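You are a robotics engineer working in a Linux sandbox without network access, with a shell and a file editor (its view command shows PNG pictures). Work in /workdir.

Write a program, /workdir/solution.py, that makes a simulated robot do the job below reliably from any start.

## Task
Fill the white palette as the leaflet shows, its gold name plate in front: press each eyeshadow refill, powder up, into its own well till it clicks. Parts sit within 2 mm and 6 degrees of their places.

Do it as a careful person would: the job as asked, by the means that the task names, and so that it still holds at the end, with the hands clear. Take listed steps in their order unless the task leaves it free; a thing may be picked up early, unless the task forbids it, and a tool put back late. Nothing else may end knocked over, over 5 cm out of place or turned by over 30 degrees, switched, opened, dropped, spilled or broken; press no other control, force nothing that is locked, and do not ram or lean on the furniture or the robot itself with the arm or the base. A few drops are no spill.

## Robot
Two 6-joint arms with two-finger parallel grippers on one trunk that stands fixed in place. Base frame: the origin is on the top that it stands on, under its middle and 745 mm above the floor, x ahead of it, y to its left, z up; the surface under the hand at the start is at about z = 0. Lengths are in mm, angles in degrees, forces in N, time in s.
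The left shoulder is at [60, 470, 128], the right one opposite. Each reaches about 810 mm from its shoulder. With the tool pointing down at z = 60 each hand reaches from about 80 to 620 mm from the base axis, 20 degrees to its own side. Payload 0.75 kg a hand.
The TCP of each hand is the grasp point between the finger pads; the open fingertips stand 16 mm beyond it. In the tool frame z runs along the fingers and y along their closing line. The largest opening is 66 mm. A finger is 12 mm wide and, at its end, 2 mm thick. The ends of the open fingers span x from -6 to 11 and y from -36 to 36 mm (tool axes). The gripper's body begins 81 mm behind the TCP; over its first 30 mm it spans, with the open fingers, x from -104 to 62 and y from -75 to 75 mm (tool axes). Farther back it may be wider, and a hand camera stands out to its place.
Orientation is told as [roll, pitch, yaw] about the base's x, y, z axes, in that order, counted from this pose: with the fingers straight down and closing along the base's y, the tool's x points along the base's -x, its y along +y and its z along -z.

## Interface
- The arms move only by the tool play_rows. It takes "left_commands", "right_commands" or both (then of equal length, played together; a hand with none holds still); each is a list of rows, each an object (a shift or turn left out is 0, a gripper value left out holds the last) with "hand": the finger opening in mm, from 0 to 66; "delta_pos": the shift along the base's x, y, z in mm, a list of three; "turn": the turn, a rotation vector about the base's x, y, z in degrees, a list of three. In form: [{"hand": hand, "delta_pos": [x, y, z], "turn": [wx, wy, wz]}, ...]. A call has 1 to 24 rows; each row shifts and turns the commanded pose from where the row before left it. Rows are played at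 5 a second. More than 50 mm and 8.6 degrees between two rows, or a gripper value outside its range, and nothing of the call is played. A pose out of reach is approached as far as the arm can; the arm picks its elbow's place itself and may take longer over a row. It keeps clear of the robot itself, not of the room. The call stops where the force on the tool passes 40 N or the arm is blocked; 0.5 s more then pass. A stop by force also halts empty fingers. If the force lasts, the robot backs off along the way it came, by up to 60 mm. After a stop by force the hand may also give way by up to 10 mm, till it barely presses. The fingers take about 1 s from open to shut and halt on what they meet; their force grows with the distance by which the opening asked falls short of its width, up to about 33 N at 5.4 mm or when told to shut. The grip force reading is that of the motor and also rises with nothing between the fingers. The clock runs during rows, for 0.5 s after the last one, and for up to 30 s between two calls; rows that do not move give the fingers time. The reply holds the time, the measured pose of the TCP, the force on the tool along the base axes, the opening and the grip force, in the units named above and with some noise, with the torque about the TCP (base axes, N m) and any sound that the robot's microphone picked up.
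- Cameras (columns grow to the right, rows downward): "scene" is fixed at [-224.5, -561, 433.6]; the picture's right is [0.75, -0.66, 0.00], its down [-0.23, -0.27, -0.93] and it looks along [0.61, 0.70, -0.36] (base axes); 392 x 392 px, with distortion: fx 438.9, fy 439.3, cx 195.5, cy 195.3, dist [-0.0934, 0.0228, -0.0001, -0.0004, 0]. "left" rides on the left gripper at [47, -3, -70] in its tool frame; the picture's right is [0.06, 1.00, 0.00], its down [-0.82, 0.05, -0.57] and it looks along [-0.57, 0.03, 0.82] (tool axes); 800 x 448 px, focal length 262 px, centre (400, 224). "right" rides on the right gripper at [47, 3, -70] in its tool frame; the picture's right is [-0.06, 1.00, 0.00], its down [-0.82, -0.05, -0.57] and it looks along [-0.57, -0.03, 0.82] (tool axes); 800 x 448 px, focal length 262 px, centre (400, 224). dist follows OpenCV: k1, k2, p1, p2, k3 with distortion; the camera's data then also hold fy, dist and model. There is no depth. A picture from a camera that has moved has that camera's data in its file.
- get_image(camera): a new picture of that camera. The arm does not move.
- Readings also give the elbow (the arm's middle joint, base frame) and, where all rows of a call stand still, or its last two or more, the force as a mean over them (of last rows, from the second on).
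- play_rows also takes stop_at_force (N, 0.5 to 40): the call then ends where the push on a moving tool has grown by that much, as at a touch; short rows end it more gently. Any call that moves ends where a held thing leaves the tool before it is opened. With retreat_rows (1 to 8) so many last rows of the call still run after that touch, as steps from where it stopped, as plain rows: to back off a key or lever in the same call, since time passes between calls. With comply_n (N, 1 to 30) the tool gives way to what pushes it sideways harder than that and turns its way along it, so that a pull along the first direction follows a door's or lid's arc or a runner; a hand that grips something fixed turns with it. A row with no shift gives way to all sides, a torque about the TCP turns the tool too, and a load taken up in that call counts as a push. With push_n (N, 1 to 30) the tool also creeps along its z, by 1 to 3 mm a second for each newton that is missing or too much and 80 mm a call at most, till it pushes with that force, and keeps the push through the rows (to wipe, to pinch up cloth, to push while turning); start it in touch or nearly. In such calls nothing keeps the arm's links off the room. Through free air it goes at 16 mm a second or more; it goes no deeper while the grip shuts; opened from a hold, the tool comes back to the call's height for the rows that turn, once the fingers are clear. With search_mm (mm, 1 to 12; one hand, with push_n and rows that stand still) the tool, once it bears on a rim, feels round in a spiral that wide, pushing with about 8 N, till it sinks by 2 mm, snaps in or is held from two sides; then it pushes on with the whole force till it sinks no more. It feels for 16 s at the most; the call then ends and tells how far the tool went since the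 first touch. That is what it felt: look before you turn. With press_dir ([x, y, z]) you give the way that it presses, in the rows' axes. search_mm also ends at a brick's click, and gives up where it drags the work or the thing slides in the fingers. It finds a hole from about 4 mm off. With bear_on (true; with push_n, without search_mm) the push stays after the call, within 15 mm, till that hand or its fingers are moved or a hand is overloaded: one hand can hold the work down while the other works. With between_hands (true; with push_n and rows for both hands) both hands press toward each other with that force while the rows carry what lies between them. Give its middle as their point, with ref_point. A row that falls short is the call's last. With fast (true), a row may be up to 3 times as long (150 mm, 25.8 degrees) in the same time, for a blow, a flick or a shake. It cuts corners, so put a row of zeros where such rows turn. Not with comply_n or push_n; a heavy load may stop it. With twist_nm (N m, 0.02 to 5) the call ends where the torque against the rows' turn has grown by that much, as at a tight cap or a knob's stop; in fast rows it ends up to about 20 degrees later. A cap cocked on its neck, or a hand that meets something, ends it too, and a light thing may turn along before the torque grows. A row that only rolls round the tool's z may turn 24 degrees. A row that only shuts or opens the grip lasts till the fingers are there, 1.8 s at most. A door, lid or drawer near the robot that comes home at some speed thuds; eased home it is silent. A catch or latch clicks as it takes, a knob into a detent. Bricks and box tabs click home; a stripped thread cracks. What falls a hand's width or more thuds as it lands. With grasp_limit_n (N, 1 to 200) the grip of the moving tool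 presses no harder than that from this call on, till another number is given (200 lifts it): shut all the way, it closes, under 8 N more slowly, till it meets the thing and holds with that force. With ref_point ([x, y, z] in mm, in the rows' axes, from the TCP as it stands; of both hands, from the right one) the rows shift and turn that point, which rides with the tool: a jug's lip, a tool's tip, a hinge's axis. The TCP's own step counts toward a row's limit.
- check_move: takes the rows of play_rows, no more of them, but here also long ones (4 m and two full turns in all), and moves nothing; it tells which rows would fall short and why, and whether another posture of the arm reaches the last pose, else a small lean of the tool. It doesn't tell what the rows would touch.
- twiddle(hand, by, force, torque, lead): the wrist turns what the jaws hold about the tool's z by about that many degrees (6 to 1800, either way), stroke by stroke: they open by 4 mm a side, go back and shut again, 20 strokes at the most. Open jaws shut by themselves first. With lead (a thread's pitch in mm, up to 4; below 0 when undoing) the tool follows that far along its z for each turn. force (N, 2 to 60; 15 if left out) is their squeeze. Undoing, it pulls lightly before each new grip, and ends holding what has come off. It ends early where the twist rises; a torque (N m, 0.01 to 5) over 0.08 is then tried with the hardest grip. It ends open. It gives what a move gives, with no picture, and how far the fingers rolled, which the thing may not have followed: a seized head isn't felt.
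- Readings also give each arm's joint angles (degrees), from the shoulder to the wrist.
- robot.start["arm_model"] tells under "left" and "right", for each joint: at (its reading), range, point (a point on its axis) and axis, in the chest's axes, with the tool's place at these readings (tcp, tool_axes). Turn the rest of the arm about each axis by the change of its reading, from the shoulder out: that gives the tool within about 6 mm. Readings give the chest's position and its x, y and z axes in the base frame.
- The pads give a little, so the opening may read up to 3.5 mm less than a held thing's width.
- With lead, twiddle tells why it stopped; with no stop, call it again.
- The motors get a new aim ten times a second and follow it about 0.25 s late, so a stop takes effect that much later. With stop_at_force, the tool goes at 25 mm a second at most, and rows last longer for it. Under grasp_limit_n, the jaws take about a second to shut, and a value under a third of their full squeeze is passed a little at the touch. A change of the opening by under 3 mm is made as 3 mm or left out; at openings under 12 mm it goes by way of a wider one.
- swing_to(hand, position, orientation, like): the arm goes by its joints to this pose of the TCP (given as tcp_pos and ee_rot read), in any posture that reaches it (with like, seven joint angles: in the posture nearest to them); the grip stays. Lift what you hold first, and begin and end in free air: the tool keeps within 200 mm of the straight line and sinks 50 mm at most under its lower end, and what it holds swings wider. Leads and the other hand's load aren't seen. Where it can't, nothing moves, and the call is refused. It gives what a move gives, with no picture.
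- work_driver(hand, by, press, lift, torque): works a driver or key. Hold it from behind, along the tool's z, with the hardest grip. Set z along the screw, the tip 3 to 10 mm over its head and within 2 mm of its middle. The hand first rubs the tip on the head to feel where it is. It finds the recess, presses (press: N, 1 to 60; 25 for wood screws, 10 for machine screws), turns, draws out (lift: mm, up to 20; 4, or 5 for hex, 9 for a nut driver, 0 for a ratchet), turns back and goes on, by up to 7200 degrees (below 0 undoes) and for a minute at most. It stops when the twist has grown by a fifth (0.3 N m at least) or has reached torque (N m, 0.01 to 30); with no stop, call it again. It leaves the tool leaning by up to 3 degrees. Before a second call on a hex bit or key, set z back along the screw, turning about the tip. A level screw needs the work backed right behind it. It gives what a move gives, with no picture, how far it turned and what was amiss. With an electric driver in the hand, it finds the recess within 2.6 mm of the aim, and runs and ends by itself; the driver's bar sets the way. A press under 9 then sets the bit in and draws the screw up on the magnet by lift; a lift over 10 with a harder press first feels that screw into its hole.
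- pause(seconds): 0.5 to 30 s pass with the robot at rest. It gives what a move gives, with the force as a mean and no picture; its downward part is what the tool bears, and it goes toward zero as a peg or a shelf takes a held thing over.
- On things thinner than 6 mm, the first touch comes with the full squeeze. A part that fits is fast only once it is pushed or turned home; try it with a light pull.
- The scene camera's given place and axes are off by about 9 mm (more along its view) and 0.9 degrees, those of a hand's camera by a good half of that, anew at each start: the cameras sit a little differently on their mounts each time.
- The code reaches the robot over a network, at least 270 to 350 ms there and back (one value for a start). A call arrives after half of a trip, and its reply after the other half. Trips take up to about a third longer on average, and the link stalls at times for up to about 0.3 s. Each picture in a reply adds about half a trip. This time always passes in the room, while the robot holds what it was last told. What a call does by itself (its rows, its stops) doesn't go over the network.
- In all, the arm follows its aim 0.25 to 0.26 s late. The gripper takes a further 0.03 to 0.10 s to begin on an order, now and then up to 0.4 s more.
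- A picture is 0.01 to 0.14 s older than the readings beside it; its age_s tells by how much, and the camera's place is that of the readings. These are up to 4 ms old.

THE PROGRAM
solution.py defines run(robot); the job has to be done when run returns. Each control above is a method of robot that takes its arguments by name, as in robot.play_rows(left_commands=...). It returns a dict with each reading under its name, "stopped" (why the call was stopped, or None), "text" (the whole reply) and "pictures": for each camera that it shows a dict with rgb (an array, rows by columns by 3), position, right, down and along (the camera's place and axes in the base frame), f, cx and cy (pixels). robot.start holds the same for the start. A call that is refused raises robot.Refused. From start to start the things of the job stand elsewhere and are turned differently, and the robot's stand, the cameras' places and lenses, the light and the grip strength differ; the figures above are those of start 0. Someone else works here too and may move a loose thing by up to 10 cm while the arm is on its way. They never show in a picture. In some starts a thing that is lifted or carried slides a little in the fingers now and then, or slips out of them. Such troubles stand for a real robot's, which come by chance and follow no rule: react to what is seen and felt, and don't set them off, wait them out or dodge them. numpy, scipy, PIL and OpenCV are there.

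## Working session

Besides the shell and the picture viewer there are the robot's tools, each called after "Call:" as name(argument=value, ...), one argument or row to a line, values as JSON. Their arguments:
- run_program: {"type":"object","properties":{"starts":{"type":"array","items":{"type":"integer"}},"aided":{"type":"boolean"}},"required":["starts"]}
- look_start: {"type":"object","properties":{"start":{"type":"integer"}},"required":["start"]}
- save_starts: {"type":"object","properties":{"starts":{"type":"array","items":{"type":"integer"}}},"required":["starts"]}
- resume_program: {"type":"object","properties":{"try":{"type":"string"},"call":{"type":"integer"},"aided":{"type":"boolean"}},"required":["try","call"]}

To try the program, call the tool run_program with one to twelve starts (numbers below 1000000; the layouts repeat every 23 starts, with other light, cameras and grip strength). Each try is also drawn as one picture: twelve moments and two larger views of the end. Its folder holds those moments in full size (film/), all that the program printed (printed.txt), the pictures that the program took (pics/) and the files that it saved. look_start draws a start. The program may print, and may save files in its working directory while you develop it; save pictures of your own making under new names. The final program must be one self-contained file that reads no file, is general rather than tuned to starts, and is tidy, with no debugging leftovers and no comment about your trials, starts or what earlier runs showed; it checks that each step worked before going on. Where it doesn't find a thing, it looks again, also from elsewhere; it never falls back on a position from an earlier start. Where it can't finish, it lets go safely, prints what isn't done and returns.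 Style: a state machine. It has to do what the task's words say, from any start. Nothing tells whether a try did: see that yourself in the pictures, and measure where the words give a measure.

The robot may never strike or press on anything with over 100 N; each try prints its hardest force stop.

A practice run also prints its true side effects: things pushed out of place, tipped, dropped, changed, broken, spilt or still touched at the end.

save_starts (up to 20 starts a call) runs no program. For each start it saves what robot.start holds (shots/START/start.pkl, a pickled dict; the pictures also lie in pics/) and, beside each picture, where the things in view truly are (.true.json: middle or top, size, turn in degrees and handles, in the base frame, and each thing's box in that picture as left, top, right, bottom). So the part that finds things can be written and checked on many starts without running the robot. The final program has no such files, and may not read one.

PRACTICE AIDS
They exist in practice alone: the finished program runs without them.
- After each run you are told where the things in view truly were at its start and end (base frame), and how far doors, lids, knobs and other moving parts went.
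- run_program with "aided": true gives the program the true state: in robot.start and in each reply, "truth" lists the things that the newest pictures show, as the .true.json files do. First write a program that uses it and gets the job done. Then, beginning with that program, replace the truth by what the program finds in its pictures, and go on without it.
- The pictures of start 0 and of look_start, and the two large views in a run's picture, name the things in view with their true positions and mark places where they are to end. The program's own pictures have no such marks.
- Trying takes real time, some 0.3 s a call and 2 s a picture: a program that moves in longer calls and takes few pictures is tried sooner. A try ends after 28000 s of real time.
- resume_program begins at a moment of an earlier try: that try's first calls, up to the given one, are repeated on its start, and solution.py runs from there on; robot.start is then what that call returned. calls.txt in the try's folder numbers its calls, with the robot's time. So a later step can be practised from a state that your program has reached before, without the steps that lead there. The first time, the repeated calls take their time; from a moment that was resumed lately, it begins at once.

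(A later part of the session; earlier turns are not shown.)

Call:
run_program(
  starts=[2,16,13,3],
  aided=true,
)

```text
start 2: the program ran to its end; ended at 245 s after 184 calls; force stops 0; side effects: none; picture: runs/014_start2/film.png
truly, at the start (base frame, mm): white refill palette middle [297.0, -90.0, 17.0], turned -90.0 degrees; cream eyeshadow refill middle [365.0, -315.0, 16.0], turned -90.0 degrees; pink eyeshadow refill middle [228.0, 68.0, 16.0], turned 82.0 degrees; gold eyeshadow refill middle [245.0, -245.0, 16.0], turned -90.0 degrees; orange eyeshadow refill middle [365.0, 135.0, 16.0], turned -90.0 degrees; red eyeshadow refill middle [365.0, 65.0, 16.0], turned -90.0 degrees; purple eyeshadow refill middle [245.0, -315.0, 16.0], turned -90.0 degrees; teal eyeshadow refill middle [245.0, 135.0, 16.0], turned -90.0 degrees; brown eyeshadow refill middle [365.0, -245.0, 16.0], turned -90.0 degrees; black eyeshadow refill middle [305.0, 100.0, 16.0], turned -90.0 degrees; grey work board middle [325.0, -90.0, 5.0], turned -90.0 degrees; palette leaflet middle [592.0, -90.0, 133.0], turned -90.0 degrees
truly, at the end (base frame, mm): white refill palette middle [296.0, -86.0, 17.0], turned -90.0 degrees; cream eyeshadow refill middle [349.0, -86.0, 25.0], turned -90.0 degrees; pink eyeshadow refill middle [228.0, 68.0, 16.0], turned 82.0 degrees; gold eyeshadow refill middle [349.0, -133.0, 26.0], turned -91.0 degrees; orange eyeshadow refill middle [365.0, 135.0, 16.0], turned -90.0 degrees; red eyeshadow refill middle [365.0, 65.0, 16.0], turned -90.0 degrees; purple eyeshadow refill middle [303.0, -133.0, 28.0], turned -90.0 degrees; teal eyeshadow refill middle [245.0, 135.0, 16.0], turned -90.0 degrees; brown eyeshadow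 refill middle [258.0, -132.0, 25.0], turned -91.0 degrees; black eyeshadow refill middle [305.0, 100.0, 16.0], turned -90.0 degrees; grey work board middle [325.0, -90.0, 5.0], turned -90.0 degrees; palette leaflet middle [592.0, -90.0, 133.0], turned -90.0 degrees
] 0.925
RETRY
again brown pal [297.67 -88.03  25.  ] -89.4 [-2.89  0.61  0.02] [  7.85 -10.92  -2.21]
   V again centre [-0.33 -1.65  4.73] rot [ 5.43 -5.72 -0.33] slid [-0.9   0.17  0.02  0.49  4.79  0.62] 0.8375
    level corner [ 0.73  0.76 -8.9 ] centre [ 0.35  0.34 -8.89] rot [-0.02 -0.07 -0.07] [ -6.2 -10.2   9.1] 
    press corner [ 0.93  0.96 -9.5 ] centre [ 0.55  0.54 -9.49] rot [-0.02 -0.07 -0.07] [-0.5 -3.  20.1] 
after brown pal [297.83 -87.49  25.  ] -89.47 [-3.06  0.49  0.01] [  7.85 -10.92  -1.14]
     {'name': 'brown eyeshadow refill', 'centre': [258.0, -132.0, 25.0], 'size': [30.0, 30.0, 13.0], 'yaw': -91.0, 'tilt': 0, 'foot_top_z': [18.0, 31.0]} [296.0, -87.0, 17.0]
===== cream 1
hover [ 373.28 -320.63   21.07] 1.03 0.57 1.0
  e [ 1.43  0.64 -0.29 -0.25  0.08  0.4 ]
  e [-0.17  0.74 -0.39 -0.05  0.05 -0.1 ]
True [-0.17  0.74 -0.39 -0.05  0.05 -0.1 ]
29.0 [ 0.03  0.84  1.21  0.15 -0.14 -0.09]
grip [ 372.83 -321.4    20.81] 1.31 0.85 0.8625
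held [ 3.6   0.11 10.05] [-0.06 -0.82 -0.19]
over cream pal [299.04 -90.43  25.  ] -88.77 [-2.94  0.03  0.  ] [  7.85 -10.92   0.65]
   V over centre [ 0.96 -2.25 26.93] rot [-6.93 -6.4  -0.64] slid [ 0.97 -0.13 -1.4   0.43 -4.84  0.19] 0.75
near cream pal [299.2  -90.24  25.  ] -88.89 [-2.95  0.21  0.01] [  7.85 -10.92   0.23]
   V near centre [1.82 0.81 8.68] rot [-6.   -6.04  0.13] slid [ 0.46 -0.02  0.09  0.   -3.3  -0.39] 0.775
True
    settled corner [1.31 1.81 1.42] centre [ 0.78 -1.21  4.58] rot [-6.1  -6.04  0.13] [ 6.2 10.4  0.9] 
    dipped corner [ 0.54  1.92 -0.01] centre [-0.01 -1.35  3.08] rot [-6.   -5.84  0.03] [0.8 3.1 4.8] 
    slid corner [-0.17  1.21 -3.3 ] centre [-0.76 -0.66 -0.11] rot [-6.31 -5.94 -0.08] [ -6.1 -11.3   0.6] 
    sunk corner [ 0.31  0.34 -6.16] centre [-0.23  0.17 -3.43] rot [-5.2  -5.24 -0.04] [6.1 8.6 1.9] 
sunk cream pal [299.16 -90.07  25.  ] -88.94 [-2.99  0.27  0.01] [  7.85 -10.92  -0.14]
   V sunk centre [-0.21  0.02 -3.8 ] rot [-5.25 -5.18  0.  ] slid [-0.24 -0.01  0.38 -0.17  0.5  -0.09] 0.85
    level corner [ 1.78  0.18 -6.48] centre [ 1.3   0.14 -6.55] rot [ 0.37 -0.12 -0.3 ] [6.2 6.1 9.9] 
    press corner [ 1.74  0.18 -6.55] centre [ 1.26  0.14 -6.64] rot [ 0.37 -0.02 -0.31] [ 1.7 -0.2 10.9] 
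after cream pal [300.73 -89.34  25.  ] -89.2 [-2.8   0.96  0.03] [  7.85 -10.92  -1.12]
     {'name': 'cream eyeshadow refill', 'centre': [349.0, -86.0, 25.0], 'size': [30.0, 30.0, 13.0], 'yaw': -90.0, 'tilt': 0, 'foot_top_z': [18.0, 31.0]} [296.0, -86.0, 17.0]

start 16: the program ran to its end; ended at 287 s after 213 calls; force stops 0; side effects: none; picture: runs/014_start16/film.png
truly, at the start (base frame, mm): white refill palette middle [297.0, 110.0, 17.0], turned -90.0 degrees; cream eyeshadow refill middle [365.0, -115.0, 16.0], turned -90.0 degrees; pink eyeshadow refill middle [245.0, 265.0, 16.0], turned -90.0 degrees; gold eyeshadow refill middle [264.0, -38.0, 16.0], turned 11.0 degrees; orange eyeshadow refill middle [382.0, 319.0, 16.0], turned -91.0 degrees; red eyeshadow refill middle [367.0, 250.0, 16.0], turned -131.0 degrees; purple eyeshadow refill middle [245.0, -115.0, 16.0], turned -90.0 degrees; teal eyeshadow refill middle [245.0, 335.0, 16.0], turned -90.0 degrees; brown eyeshadow refill middle [365.0, -45.0, 16.0], turned -90.0 degrees; black eyeshadow refill middle [305.0, 300.0, 16.0], turned -90.0 degrees; grey work board middle [325.0, 110.0, 5.0], turned -90.0 degrees; palette leaflet middle [592.0, 110.0, 133.0], turned -90.0 degrees
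truly, at the end (base frame, mm): white refill palette middle [294.0, 105.0, 17.0], turned -89.0 degrees; cream eyeshadow refill middle [365.0, -115.0, 16.0], turned -90.0 degrees; pink eyeshadow refill middle [347.0, 152.0, 25.0], turned -90.0 degrees; gold eyeshadow refill middle [264.0, -38.0, 16.0], turned 11.0 degrees; orange eyeshadow refill middle [302.0, 102.0, 28.0], turned -90.0 degrees; red eyeshadow refill middle [348.0, 106.0, 25.0], turned -89.0 degrees; purple eyeshadow refill middle [245.0, -115.0, 16.0], turned -90.0 degrees; teal eyeshadow refill middle [302.0, 151.0, 25.0], turned -89.0 degrees; brown eyeshadow refill middle [365.0, -45.0, 16.0], turned -90.0 degrees; black eyeshadow refill middle [255.0, 150.0, 25.0], turned -90.0 degrees; grey work board middle [325.0, 110.0, 5.0], turned -90.0 degrees; palette leaflet middle [592.0, 110.0, 133.0], turned -90.0 degrees
sunk orange pal [297.74 111.4   25.  ] -92.94 [-0.51  0.83 -0.  ] [2.94 3.43 0.58]
   V sunk centre [ 0.2   0.03 -0.67] rot [ 5.48 -5.38  0.14] slid [ 0.68 -0.26 -0.36 -0.23  0.84  0.05] 0.8125
RETRY
again orange pal [297.68 110.96  25.  ] -93.02 [-0.53  0.85 -0.  ] [2.94 3.43 0.63]
   V again centre [-1.32 -2.04 10.15] rot [ 4.94 -5.87  0.01] slid [ 0.76 -0.28 -0.42 -0.26  0.99 -0.  ] 0.8
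True
    settled corner [2.35 1.7  2.87] centre [1.8  1.12 5.98] rot [ 5.43 -6.48 -0.13] [-4.3  9.2 -3.9] 
    dipped corner [ 1.57  2.63 -3.84] centre [ 1.06  2.   -0.68] rot [ 6.12 -5.99 -0.22] [-6.7 12.7  2.8] 
    slid corner [ 0.68  0.22 -1.66] centre [ 0.11 -0.35  1.52] rot [ 6.14 -6.07 -0.01] [-4.2 10.  -2.9] 
    sunk corner [ 0.75 -0.32 -2.13] centre [ 0.29 -0.93  0.67] rot [ 5.43 -5.29 -0.3 ] [ 1.1 -1.1 11.7] 
sunk orange pal [297.66 110.75  25.  ] -93.05 [-0.5   0.81 -0.  ] [2.94 3.43 0.67]
   V sunk centre [ 0.32 -0.7   0.71] rot [ 5.47 -5.33 -0.26] slid [ 1.1  -0.31 -0.37 -0.63 -0.12  0.59] 0.8375
RETRY
again orange pal [297.85 110.48  25.  ] -93.0 [-0.53  0.84 -0.  ] [2.94 3.43 0.63]
   V again centre [-1.01 -1.75  6.75] rot [ 4.97 -5.87  0.29] slid [ 0.65 -0.33 -0.35 -0.53  2.36  0.68] 0.7625
True
    settled corner [1.54 1.9  2.54] centre [0.91 1.42 5.57] rot [ 5.36 -6.27  0.23] [-2.1  4.8 -0.3] 
    dipped corner [ 0.91  2.85 -4.29] centre [ 0.39  2.25 -1.18] rot [ 6.13 -5.79 -0.15] [-8.1 13.2  3.6] 
    slid corner [ 0.94  0.42 -3.05] centre [ 0.38 -0.15  0.11] rot [ 5.94 -6.19 -0.04] [-3.7  9.1 -3.9] 
    sunk corner [ 0.7  -1.24 -3.09] centre [ 0.2  -1.79 -0.35] rot [ 5.14 -5.39 -0.13] [-0.1  2.2  5.5] 
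sunk orange pal [297.59 108.9   25.  ] -93.16 [-0.5   0.82 -0.  ] [2.94 3.43 0.6 ]
   V sunk centre [ 0.39 -0.16 -0.37] rot [ 5.18 -5.4   0.03] slid [ 1.21 -0.28 -0.58 -0.55  0.57  0.84] 0.85
RETRY
again orange pal [297.54 108.61  25.  ] -93.18 [-0.51  0.85 -0.  ] [2.94 3.43 0.5 ]
   V again centre [-0.38 -1.93  9.24] rot [ 5.19 -5.86  0.39] slid [ 0.63 -0.34 -0.33 -0.52  2.33  0.7 ] 0.775
    level corner [ 0.83 -3.41 -2.24] centre [ 0.47 -3.85 -2.3 ] rot [-0.54 -0.29 -0.15] [ 0.8 -3.2 20.4] 
    press corner [ 1.14 -3.79 -2.4 ] centre [ 0.81 -4.25 -2.51] rot [-1.04 -0.59 -0.26] [ 2.6 -6.  23.9] 
after orange pal [297.61 108.93  25.  ] -93.1 [-0.29  1.15  0.  ] [2.94 3.43 0.91]
     {'name': 'orange eyeshadow refill', 'centre': [302.0, 102.0, 28.0], 'size': [30.0, 30.0, 13.0], 'yaw': -90.0, 'tilt': 16, 'foot_top_z': [18.0, 39.0]} [294.0, 105.0, 17.0]

start 13: the program ran to its end; ended at 217 s after 150 calls; force stops 0; side effects: none; picture: runs/014_start13/film.png
truly, at the start (base frame, mm): white refill palette middle [297.0, -90.0, 17.0], turned -90.0 degrees; cream eyeshadow refill middle [365.0, -315.0, 16.0], turned -90.0 degrees; pink eyeshadow refill middle [245.0, 65.0, 16.0], turned -90.0 degrees; gold eyeshadow refill middle [237.0, -263.0, 16.0], turned 15.0 degrees; orange eyeshadow refill middle [365.0, 135.0, 16.0], turned -90.0 degrees; red eyeshadow refill middle [365.0, 65.0, 16.0], turned -90.0 degrees; purple eyeshadow refill middle [245.0, -315.0, 16.0], turned -90.0 degrees; teal eyeshadow refill middle [246.0, 147.0, 16.0], turned 102.0 degrees; brown eyeshadow refill middle [375.0, -271.0, 16.0], turned 82.0 degrees; black eyeshadow refill middle [305.0, 100.0, 16.0], turned -90.0 degrees; grey work board middle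 [325.0, -90.0, 5.0], turned -90.0 degrees; palette leaflet middle [592.0, -90.0, 133.0], turned -90.0 degrees
truly, at the end (base frame, mm): white refill palette middle [291.0, -85.0, 17.0], turned -90.0 degrees; cream eyeshadow refill middle [346.0, -85.0, 25.0], turned -90.0 degrees; pink eyeshadow refill middle [245.0, 65.0, 16.0], turned -90.0 degrees; gold eyeshadow refill middle [345.0, -131.0, 25.0], turned -1.0 degrees; orange eyeshadow refill middle [365.0, 135.0, 16.0], turned -90.0 degrees; red eyeshadow refill middle [365.0, 65.0, 16.0], turned -90.0 degrees; purple eyeshadow refill middle [299.0, -131.0, 26.0], turned -90.0 degrees; teal eyeshadow refill middle [246.0, 147.0, 16.0], turned 102.0 degrees; brown eyeshadow refill middle [253.0, -131.0, 25.0], turned 91.0 degrees; black eyeshadow refill middle [305.0, 100.0, 16.0], turned -90.0 degrees; grey work board middle [325.0, -90.0, 5.0], turned -90.0 degrees; palette leaflet middle [592.0, -90.0, 133.0], turned -90.0 degrees
unk brown pal [294.29 -85.89  25.  ] -94.98 [-0.26 -3.25  0.  ] [-1.79  8.79  0.67]
   V sunk centre [ 1.4   0.21 -4.85] rot [ 4.84 -5.   -0.07] slid [-0.94 -0.22  1.18  0.3   8.13 -1.63] 0.875
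    level corner [-0.3   1.47 -5.71] centre [-0.8   1.16 -5.58] rot [ 0.35 -0.15  0.35] [-4.6 -4.5  8.1] 
    press corner [-0.38  1.44 -6.67] centre [-0.85  1.1  -6.48] rot [ 0.45 -0.25  0.25] [ 2.2  4.  21.4] 
after brown pal [292.14 -84.52  25.  ] -94.39 [-0.41 -3.4   0.  ] [-1.79  8.79 -0.36]
     {'name': 'brown eyeshadow refill', 'centre': [253.0, -132.0, 25.0], 'size': [30.0, 30.0, 13.0], 'yaw': 91.0, 'tilt': 0, 'foot_top_z': [18.0, 31.0]} [291.0, -86.0, 17.0]
===== cream 1
hover [ 363.1  -305.69   22.27] -4.46 1.36 1.0
  e [-0.12  0.97  1.33  0.24 -0.1  -0.06]
  e [ 0.78  1.17 -1.17  0.16  0.31  0.04]
True [-0.42 -0.63  0.03 -0.4   0.76  0.04]
29.0 [-0.12 -0.53  0.13 -0.4   0.76 -0.06]
grip [ 362.41 -304.58   22.28] -4.75 1.25 0.8875
held [ 4.19  0.43 10.81] [0.18 0.23 0.36]
PALETTE LOST
over cream pal [292.14 -84.52  25.  ] -94.39 [-0.41 -3.4   0.  ] [-1.79  8.79 -0.36]
   V over centre [ 5.32 -3.78 24.52] rot [-6.9  -6.04 -0.04] slid [-0.02 -0.35  2.02  0.06 -0.84 -0.41] 0.9
near cream pal [289.75 -79.56  25.  ] -94.13 [-0.88 -3.26  0.02] [-1.79  8.79  1.49]
   V near centre [ 3.34 -5.92 11.67] rot [-6.59 -6.02 -0.23] slid [ 0.03 -0.4   1.94 -0.04 -0.68 -0.36] 0.9625
True
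    settled corner [1.27 2.02 1.67] centre [ 0.72 -1.43  4.83] rot [-5.9  -6.23  0.1 ] [-0.6  1.1 -1.2] 
    dipped corner [ 1.76  2.2  -0.82] centre [ 1.25 -1.58  2.35] rot [-6.1  -6.03  0.2 ] [ -9.9 -12.1   2.9] 
    slid corner [ 0.07  0.32 -1.35] centre [-0.45  0.3   1.84] rot [-6.1  -6.13  0.19] [ -7.7 -11.6  -0.1] 
    sunk corner [ 0.2   0.37 -5.21] centre [-0.36  0.13 -2.46] rot [-5.2  -5.31 -0.13] [4.3 4.1 4.4] 
PALETTE LOST
sunk cream pal [289.75 -79.56  25.  ] -94.13 [-0.88 -3.26  0.02] [-1.79  8.79  1.49]
   V sunk centre [-0.36  0.13 -2.46] rot [-5.2  -5.31 -0.13] slid [ 0.21 -0.35  1.42 -0.55  0.31 -0.64] 0.925
    level corner [ 1.17 -2.09 -5.29] centre [ 0.73  2.46 -5.42] rot [ 0.27  0.22 -0.13] [ 4.6  6.4 13.6] 
    press corner [ 1.36 -2.21 -5.32] centre [ 0.92  2.58 -5.53] rot [ 0.77  0.02 -0.12] [ 5.   6.  15.9] 
after cream pal [289.49 -77.78  25.  ] -93.77 [-0.97 -3.23  0.02] [-1.79  8.79 -0.36]
     {'name': 'cream eyeshadow refill', 'centre': [346.0, -85.0, 25.0], 'size': [30.0, 30.0, 13.0], 'yaw': -90.0, 'tilt': 0, 'foot_top_z': [18.0, 31.0]} [291.0, -85.0, 17.0]

start 3: the program ran to its end; ended at 286 s after 211 calls; force stops 0; side effects: none; picture: runs/014_start3/film.png
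truly, at the start (base frame, mm): white refill palette middle [297.0, 60.0, 17.0], turned -90.0 degrees; cream eyeshadow refill middle [365.0, -165.0, 16.0], turned -90.0 degrees; pink eyeshadow refill middle [233.0, 201.0, 16.0], turned -39.0 degrees; gold eyeshadow refill middle [245.0, -95.0, 16.0], turned -90.0 degrees; orange eyeshadow refill middle [365.0, 285.0, 16.0], turned -90.0 degrees; red eyeshadow refill middle [351.0, 197.0, 16.0], turned 117.0 degrees; purple eyeshadow refill middle [245.0, -165.0, 16.0], turned -90.0 degrees; teal eyeshadow refill middle [226.0, 277.0, 16.0], turned -93.0 degrees; brown eyeshadow refill middle [355.0, -114.0, 16.0], turned -79.0 degrees; black eyeshadow refill middle [305.0, 250.0, 16.0], turned -90.0 degrees; grey work board middle [325.0, 60.0, 5.0], turned -90.0 degrees; palette leaflet middle [596.0, 51.0, 133.0], turned -89.0 degrees
truly, at the end (base frame, mm): white refill palette middle [293.0, 60.0, 17.0], turned -90.0 degrees; cream eyeshadow refill middle [365.0, -165.0, 16.0], turned -90.0 degrees; pink eyeshadow refill middle [347.0, 106.0, 25.0], turned 0.0 degrees; gold eyeshadow refill middle [245.0, -95.0, 16.0], turned -90.0 degrees; orange eyeshadow refill middle [301.0, 60.0, 25.0], turned -90.0 degrees; red eyeshadow refill middle [347.0, 61.0, 25.0], turned 90.0 degrees; purple eyeshadow refill middle [245.0, -165.0, 16.0], turned -90.0 degrees; teal eyeshadow refill middle [301.0, 106.0, 25.0], turned -90.0 degrees; brown eyeshadow refill middle [355.0, -114.0, 16.0], turned -78.0 degrees; black eyeshadow refill middle [255.0, 107.0, 25.0], turned -90.0 degrees; grey work board middle [325.0, 60.0, 5.0], turned -90.0 degrees; palette leaflet middle [596.0, 51.0, 133.0], turned -89.0 degrees
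8 -4.85] rot [-4.91 -4.89  0.3 ] [-3.3  8.1  2.1] 
sunk red pal [290.4   55.66  25.  ] -87.59 [-0.43 -1.52 -0.  ] [-5.81 -8.5  -2.13]
   V sunk centre [ 1.   -0.44 -5.3 ] rot [-4.98 -4.82 -0.14] slid [ 1.18  0.18  0.03 -0.04 -1.87 -0.25] 0.8375
    level corner [ 0.78 -0.   -6.48] centre [ 0.38  0.41 -6.33] rot [-0.48 -0.12  0.01] [-4.8  7.5  3.5] 
    press corner [ 0.74 -0.04 -6.53] centre [ 0.34  0.45 -6.43] rot [-0.38 -0.02  0.01] [ 0.4  2.1 10.8] 
after red pal [290.15  56.91  25.  ] -87.46 [-0.5 -1.3 -0. ] [-5.81 -8.5  -2.51]
     {'name': 'red eyeshadow refill', 'centre': [347.0, 63.0, 25.0], 'size': [30.0, 30.0, 13.0], 'yaw': 90.0, 'tilt': 0, 'foot_top_z': [18.0, 31.0]} [293.0, 62.0, 17.0]
===== orange 4
hover [360.03 278.8   20.78] 1.42 0.68 0.9625
  e [ 0.64 -0.13  0.29 -0.26 -0.12 -0.37]
  e [ 0.04  0.97 -0.21  0.23 -0.11  0.23]
True [ 0.04  0.97 -0.21  0.23 -0.11  0.23]
29.0 [ 0.84  0.37  1.09  0.23 -0.11  0.33]
grip [359.81 278.31  19.45] 2.48 1.0 0.85
held [ 2.56 -0.1  11.24] [-0.14 -0.49 -1.39]
over orange pal [290.96  58.39  25.  ] -87.25 [-0.46 -0.85 -0.  ] [-5.81 -8.5  -3.26]
   V over centre [ 0.44  3.39 27.95] rot [ 7.22 -6.01  0.1 ] slid [ 0.18  0.34  0.08 -0.15 -1.06  0.02] 0.8
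near orange pal [290.71  58.15  25.  ] -87.24 [-0.45 -0.88 -0.  ] [-5.81 -8.5  -3.08]
   V near centre [ 1.15 -0.07  5.66] rot [ 5.62 -6.2  -0.07] slid [-0.06  0.42  0.15 -0.34  0.33  0.79] 0.8125
False
    settled corner [1.52 2.74 2.62] centre [0.99 2.16 5.68] rot [ 5.93 -5.81 -0.08] [-1.9  2.  -2.1] 
    dipped corner [ 3.26  0.87 -1.87] centre [2.62 0.41 1.16] rot [ 5.54 -6.08  0.32] [ 0.  -1.7  5.2] 
    slid corner [ 0.98  3.18 -2.26] centre [0.32 2.68 1.01] rot [ 6.64 -5.9   0.35] [-5.7 13.  -1.1] 
    sunk corner [ 0.4  -1.24 -5.9 ] centre [-0.13 -1.77 -3.15] rot [ 5.04 -5.49 -0.04] [ 1.9 -1.6  4.4] 
sunk orange pal [290.49  56.18  25.  ] -87.71 [-0.5  -0.95 -0.  ] [-5.81 -8.5  -3.06]
   V sunk centre [ 0.22  0.23 -3.14] rot [ 5.   -5.54  0.44] slid [ 0.44  0.42 -0.34 -0.26  0.45  0.56] 0.825
    level corner [-0.03 -0.78 -8.44] centre [-0.56 -1.06 -8.48] rot [0.03 0.17 0.49] [ 5.4 -6.4 12.2] 
    press corner [-0.06 -0.88 -8.36] centre [-0.56 -1.18 -8.47] rot [-0.27  0.18  0.39] [ 4.3 -5.5 14.6] 
after orange pal [289.91  56.62  25.  ] -87.91 [-0.59 -1.31 -0.  ] [-5.81 -8.5  -2.57]
     {'name': 'orange eyeshadow refill', 'centre': [301.0, 60.0, 25.0], 'size': [30.0, 30.0, 13.0], 'yaw': -90.0, 'tilt': 0, 'foot_top_z': [18.0, 31.0]} [293.0, 60.0, 17.0]
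```

```bash
cd /workdir; ls; ls dev; wc -l dev/*.py; cat dev/vision.py
```

```text
dev
pics
runs
shots
solution.py
start0
an1.py
an10.py
an11.py
an2.py
an3.py
an4.py
an5.py
an6.py
an7.py
an8.py
an9.py
arm.py
core.py
dims.py
exp1.py
exp2.py
exp3.py
exp4.py
kin.py
mont.py
refill.py
rf.py
scenes0.png
scenes1.png
scenes2.png
t1.py
t2.py
t3.py
trk.py
util.py
v.png
vision.py
   17 dev/an1.py
   34 dev/an10.py
   29 dev/an11.py
   35 dev/an2.py
   23 dev/an3.py
   11 dev/an4.py
    7 dev/an5.py
   15 dev/an6.py
   50 dev/an7.py
   21 dev/an8.py
   20 dev/an9.py
  186 dev/arm.py
  410 dev/core.py
   41 dev/dims.py
   51 dev/exp1.py
   66 dev/exp2.py
   12 dev/exp3.py
   80 dev/exp4.py
   29 dev/kin.py
   19 dev/mont.py
   52 dev/refill.py
   60 dev/rf.py
   18 dev/t1.py
   17 dev/t2.py
    3 dev/t3.py
   82 dev/trk.py
   16 dev/util.py
  297 dev/vision.py
 1701 total
"""Fills the palette with the eyeshadow refills as its leaflet shows.

Lengths are in mm, angles in degrees, poses are 4 x 4 matrices. A refill's pose is that of the
middle of its powder; the palette's is that of the middle of its top, with y away from the name plate.
"""
import itertools
from dataclasses import dataclass

import cv2
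import numpy as np
from numpy.linalg import inv, norm
from scipy.ndimage import gaussian_filter1d, maximum_filter
from scipy.optimize import linear_sum_assignment
from scipy.spatial.transform import Rotation

BOARD_TOP = 9.0
PALETTE_TOP = 25.0
PALETTE_HALF = np.array([75.0, 83.0])
WELL_HALF = 15.4
WELL_DEPTH = 7.0
WELLS = [np.array([x, y, 0.0]) for y in (54, 8, -38) for x in (46, 0, -46)]  # in the order of the leaflet's steps
REFILL_HEIGHT = 13.0
POWDER_HALF = 13.27
TIP = np.array([3.2, 0.0, 16.0])  # between the fingertips, in the tool frame
DOWN = np.diag([-1.0, 1.0, -1.0])  # the tool's axes at zero roll, pitch and yaw
SIDES = np.array([[1.0, 0, 0], [0, 1, 0], [-1, 0, 0], [0, -1, 0]])


# ---------------------------------------------------------------- geometry

def pose(R=np.eye(3), t=(0, 0, 0)):
    T = np.eye(4)
    T[:3, :3], T[:3, 3] = R, t
    return T


def turn(vector):
    return Rotation.from_rotvec(vector, degrees=True).as_matrix()


def turn_of(R):
    return Rotation.from_matrix(R).as_rotvec(degrees=True)


def yawed(angle):
    return turn([0, 0, angle])


def yaw_of(T):
    return np.degrees(np.arctan2(T[1, 0], T[0, 0]))


def tilt_of(T):
    return np.degrees(np.arccos(min(1.0, T[2, 2])))


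def wrap(angle, period=360.0):
    return (angle + period / 2) % period - period / 2


def apply(T, points):
    return np.asarray(points, float) @ T[:3, :3].T + T[:3, 3]


def unit(v):
    return v / np.maximum(norm(v, axis=-1, keepdims=True), 1e-9)


def raised(T, height):
    return pose(t=[0, 0, height]) @ T


def difference(goal, T):
    """The shift and the turn that take T to goal."""
    return np.r_[goal[:3, 3] - T[:3, 3], turn_of(goal[:3, :3] @ T[:3, :3].T)]


def grid(*spans):
    return np.stack(np.meshgrid(*spans, indexing='ij'), -1)


# ---------------------------------------------------------------- pictures and edges

def sample(image, uv):
    flat = np.asarray(uv, np.float32).reshape(-1, 2)
    padded = np.concatenate([flat, np.zeros((512 - len(flat) % 512, 2), np.float32)]).reshape(-1, 512, 2)
    out = cv2.remap(image, padded, None, cv2.INTER_LINEAR, borderMode=cv2.BORDER_REPLICATE)
    return out.reshape(-1, *image.shape[2:])[:len(flat)].reshape(*uv.shape[:-1], *image.shape[2:])


def blur(image, sigma):
    return cv2.GaussianBlur(image, (0, 0), sigma)


def grow(mask, by):
    return cv2.dilate(mask, np.ones((2 * by + 1, 2 * by + 1), np.uint8))


class View:
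    """A hand camera's picture. cam is the camera's pose; hidden marks what the fingers cover."""

    def __init__(self, picture):
        self.image = np.asarray(picture['rgb'], np.float32)
        self.soft = np.sqrt(self.image + 4)
        self.f = picture['f']
        self.centre = np.array([picture['cx'], picture['cy']]) - 0.5
        self.size = np.array(self.image.shape[1::-1])
        axes = np.array([picture['right'], picture['down'], picture['along']]).T
        self.read = pose(Rotation.from_matrix(axes).as_matrix(), picture['position'])
        self.cam = self.read
        self.hidden = np.zeros(self.image.shape[:2], np.uint8)

    def pixel(self, Q):
        return Q[..., :2] / np.maximum(Q[..., 2:], 1.0) * self.f + self.centre

    def project(self, T, points):
        """Where the points of a thing at T (camera frame) show."""
        return self.pixel(apply(T, points))

    def shows(self, uv, hidden):
        return ((uv > 4) & (uv < self.size - 5)).all(-1) & (sample(hidden, uv) == 0)

    def cover(self, mask, T, points):
        if apply(T, points)[:, 2].min() > 1:
            cv2.fillConvexPoly(mask, cv2.convexHull(self.project(T, points).round().astype(np.int32)), 1)

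    def hide_fingers(self, tool, opening):
        outline = np.array([[-2, 0, 16], [8.3, 0, 16], [8.3, 2, 16], [-2, 2, 16], [-12, 0, -40],
                            [-12, 34, -40], [22, 26, -22], [22, 0, -22], [22, 34, -45]]) + [0, opening / 2, 0]
        for side in (-1, 1):
            self.cover(self.hidden, tool, outline * [1, side, 1])

    def hide_refill(self, mask, T, height=REFILL_HEIGHT):
        self.cover(mask, T, grid((-15, 15), (-15, 15), (0, -height)).reshape(-1, 3))

    def from_above(self, image, z, step):
        """The image laid on the level plane at z: its points, its values and where it is seen."""
        points = grid(np.arange(90, 560, step), np.arange(-560, 560, step), [z])[:, :, 0]
        Q = apply(inv(self.cam), points)
        uv = self.pixel(Q)
        return points, sample(image, uv), self.shows(uv, grow(self.hidden, 3)) & (Q[..., 2] > 20)


class Edges:
    """Points on a model's edges, each with the edge's direction and the way out of its face."""

    def __init__(self, points=(), along=(), out=()):
        self.points, self.along, self.out = (np.array(a, float).reshape(-1, 3) for a in (points, along, out))

    def __len__(self):
        return len(self.points)

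    def __getitem__(self, k):
        return Edges(self.points[k], self.along[k], self.out[k])

    def __add__(self, other):
        return Edges(np.r_[self.points, other.points], np.r_[self.along, other.along], np.r_[self.out, other.out])

    def frame(self, view, T):
        """Each point's pixel, with the edge's tangent and outward normal in the picture."""
        uv = view.project(T, self.points)
        t = unit(view.project(T, self.points + 0.1 * self.along) - uv)
        n = np.c_[t[:, 1], -t[:, 0]]
        return uv, t, n * np.sign(np.sum(n * (view.project(T, self.points + 0.1 * self.out) - uv), 1))[:, None]


def line(a, b, out, step):
    a, b = np.array(a, float), np.array(b, float)
    count = int(norm(b - a) / step) + 1
    return Edges(np.linspace(a, b, count), [unit(b - a)] * count, [out] * count)


def rectangle(centre, half, step, trim, sign=1):
    edges, half = Edges(), np.r_[half, 0]
    for d, e in zip(SIDES, np.roll(SIDES, -1, 0)):
        middle, span = centre + d * half, e * (half - trim)
        edges += line(middle - span, middle + span, sign * d, step)
    return edges


def find_edges(view, image, edges, T, reach, least, first=False):
    """Seeks each edge along its normal: a fall in a grey image, any change in a colour image.

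    Takes the strongest one nearby or, with first, the innermost clear one. Returns pixels, normals and success.
    """
    uv, t, n = edges.frame(view, T)
    s = np.arange(-reach - 3, reach + 3.01, 0.5)
    across = uv[:, None] + n[:, None] * s[:, None]
    profile = np.mean([sample(image, across + t[:, None] * k) for k in range(-2, 3)], 0)
    slope = 2 * gaussian_filter1d(profile, 1.4, axis=1, order=1)
    slope = norm(slope, axis=2) if slope.ndim == 3 else -slope
    peaks = slope * ((slope >= np.roll(slope, 1, 1)) & (slope > np.roll(slope, -1, 1)) & (slope > least) & (abs(s) <= reach))
    if first:
        k = (peaks > 0.4 * peaks.max(1, keepdims=True)).argmax(1)
    else:
        k = (peaks * np.exp(-0.5 * (s / reach) ** 2)).argmax(1)
    a, b, c = (slope[np.arange(len(k)), k + d] for d in (-1, 0, 1))
    offset = s[k] + np.clip(0.25 * (a - c) / np.minimum(a - 2 * b + c, -1e-9), -0.5, 0.5)
    return uv + n * offset[:, None], n, peaks.max(1) > 0


def fit_pose(view, T, points, seen, normals, scale, prior, slack):
    """Robust least squares for a thing's pose in the camera; slack is how far it may lie from prior."""
    hold = 0.25 / np.r_[slack[:3], np.radians(slack[3:])] ** 2
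    for _ in range(5):
        Q = apply(T, points)
        miss = np.sum((view.pixel(Q) - seen) * normals, 1)
        d = (np.c_[normals, -np.sum(normals * Q[:, :2], 1) / Q[:, 2]] * view.f / Q[:, 2:]) @ T[:3, :3]
        J = np.c_[d, np.cross(points, d)]
        weight = 1 / (1 + (miss / scale) ** 2) ** 2
        off = inv(prior) @ T
        pull = hold * np.r_[off[:3, 3], np.radians(turn_of(off[:3, :3]))]
        step = -np.linalg.solve(J.T @ (J * weight[:, None]) + np.diag(hold), J.T @ (weight * miss) + pull)
        T = T @ pose(turn(np.degrees(step[3:])), step[:3])
    return T, abs(np.sum((view.project(T, points) - seen) * normals, 1))


# ---------------------------------------------------------------- finding the fingers

def find_fingers(view, nominal, opening):
    """The tool's pose in its camera, from the outline of the open fingertips, and the share of it that fits."""
    edges = Edges()
    for s in (-1, 1):
        y = s * opening / 2
        edges += line([0.3, y, 16], [6.2, y, 16], [0, s, 0], 0.8)
        edges += line([-1.88, y, 14.5], [-4.0, y, 2], [0, s, 0], 1.1)
        edges += line([8.6, y + s * 1.8, 14.5], [10.9, y + s * 1.8, 8], [-1, 0, 0], 0.8)
    image = view.image.max(2)
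    smooth = np.minimum(blur(image, 1.5), np.median(image[:image.shape[0] // 2]))
    shifts = grid(*[np.arange(-25, 25.1, 1.25)] * 3).reshape(-1, 3)
    n = edges[::2].frame(view, nominal)[2]
    uv = view.project(nominal, edges[::2].points + shifts[:, None])
    score = (sample(smooth, uv - 2.5 * n) + sample(smooth, uv - 7 * n) - 2 * sample(smooth, uv + 2.5 * n)).mean(1)
    T = nominal @ pose(t=shifts[score.argmax()])
    for reach in (4, 3, 2):
        seen, n, ok = find_edges(view, image, edges, T, reach, 1.5)
        T, miss = fit_pose(view, T, edges.points[ok], seen[ok], n[ok], 0.8, nominal, [20, 20, 20, 0.5, 0.1, 0.5])
    return T, np.sum(miss < 0.8) / len(edges)


# ---------------------------------------------------------------- finding the palette

def palette_edges(filled):
    edges = rectangle(np.zeros(3), PALETTE_HALF, 4, 12) + rectangle(np.array([0, -69.5, 0.1]), (60, 7.5), 3, 2, -1)
    for k, well in enumerate(WELLS):
        if k not in filled:
            edges += rectangle(well, (WELL_HALF, WELL_HALF), 2.5, 2.5, -1)
    return edges


def fit_palette(view, T, filled, reaches, slack):
    """Refines the palette's pose in the camera. Returns it, how many edge points fit and how many are in view."""
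    edges, image, prior = palette_edges(filled), view.image.min(2), T
    for reach in reaches:
        hidden = view.hidden.copy()
        for k in filled:
            view.hide_refill(hidden, T @ pose(t=WELLS[k] + [0, 0, 7]), 7)
        visible = view.shows(view.project(T, edges.points), grow(hidden, 4)) & (apply(T, edges.points)[:, 2] > 20)
        seen, n, ok = find_edges(view, image, edges, T, reach, 1.5)
        ok &= visible
        T, miss = fit_pose(view, T, edges.points[ok], seen[ok], n[ok], max(0.7, reach / 2.5), prior, slack)
    return T, int(np.sum(miss < 0.7)), int(visible.sum())


def palette_guesses(view, filled, step=2.0):
    """The likeliest poses of the palette on the board, by its edges in the view from above."""
    points, flat, seen = view.from_above(np.log(view.image.min(2) + 20), PALETTE_TOP, step)
    slope = np.dstack(np.gradient(blur(flat, 1.0)))
    slope = blur(slope * seen[..., None] / (norm(slope, axis=2, keepdims=True) + 0.04), 1.0)
    edges = palette_edges(()) + rectangle(np.zeros(3), PALETTE_HALF, 4, 12)
    half = int(115 / step)
    slope = cv2.copyMakeBorder(slope, half, half, half, half, cv2.BORDER_CONSTANT)
    found = []
    for yaw in range(0, 360, 6):
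        R = yawed(yaw)
        template = np.zeros((2 * half + 1, 2 * half + 1, 2), np.float32)
        cells = ((edges.points @ R.T)[:, :2] / step).round().astype(int) + half
        np.add.at(template, tuple(cells.T), -(edges.out @ R.T)[:, :2])
        score = cv2.matchTemplate(slope, template, cv2.TM_CCORR)
        found.append((score.max(), pose(R, points[np.unravel_index(score.argmax(), score.shape)])))
    scores = np.array([score for score, _ in found])
    best = np.flatnonzero(scores == maximum_filter(scores, 7, mode='wrap'))
    return [found[k][1] for k in sorted(best, key=lambda k: -scores[k])[:5]]


def find_palette(view, filled, guess=None):
    """The palette's pose in the camera, or None. Tries the guess (base frame) first, then everywhere."""
    def best_of(guesses, reaches, slack):
        fits = [fit_palette(view, inv(view.cam) @ G, filled, reaches, slack) for G in guesses]
        return max(fits, key=lambda fit: 2 * fit[1] - fit[2])

    if guess is not None:
        T, good, visible = best_of([guess], (12, 8, 5, 3, 2), [10, 10, 2, 1, 1, 5])
        if good >= 50 and good >= 0.8 * visible:
            return T
    T, good, visible = best_of(palette_guesses(view, filled), (8, 6, 4, 3, 2, 2), [30, 30, 20, 5, 5, 10])
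    return T if good >= 90 and good >= 0.72 * visible else None
```

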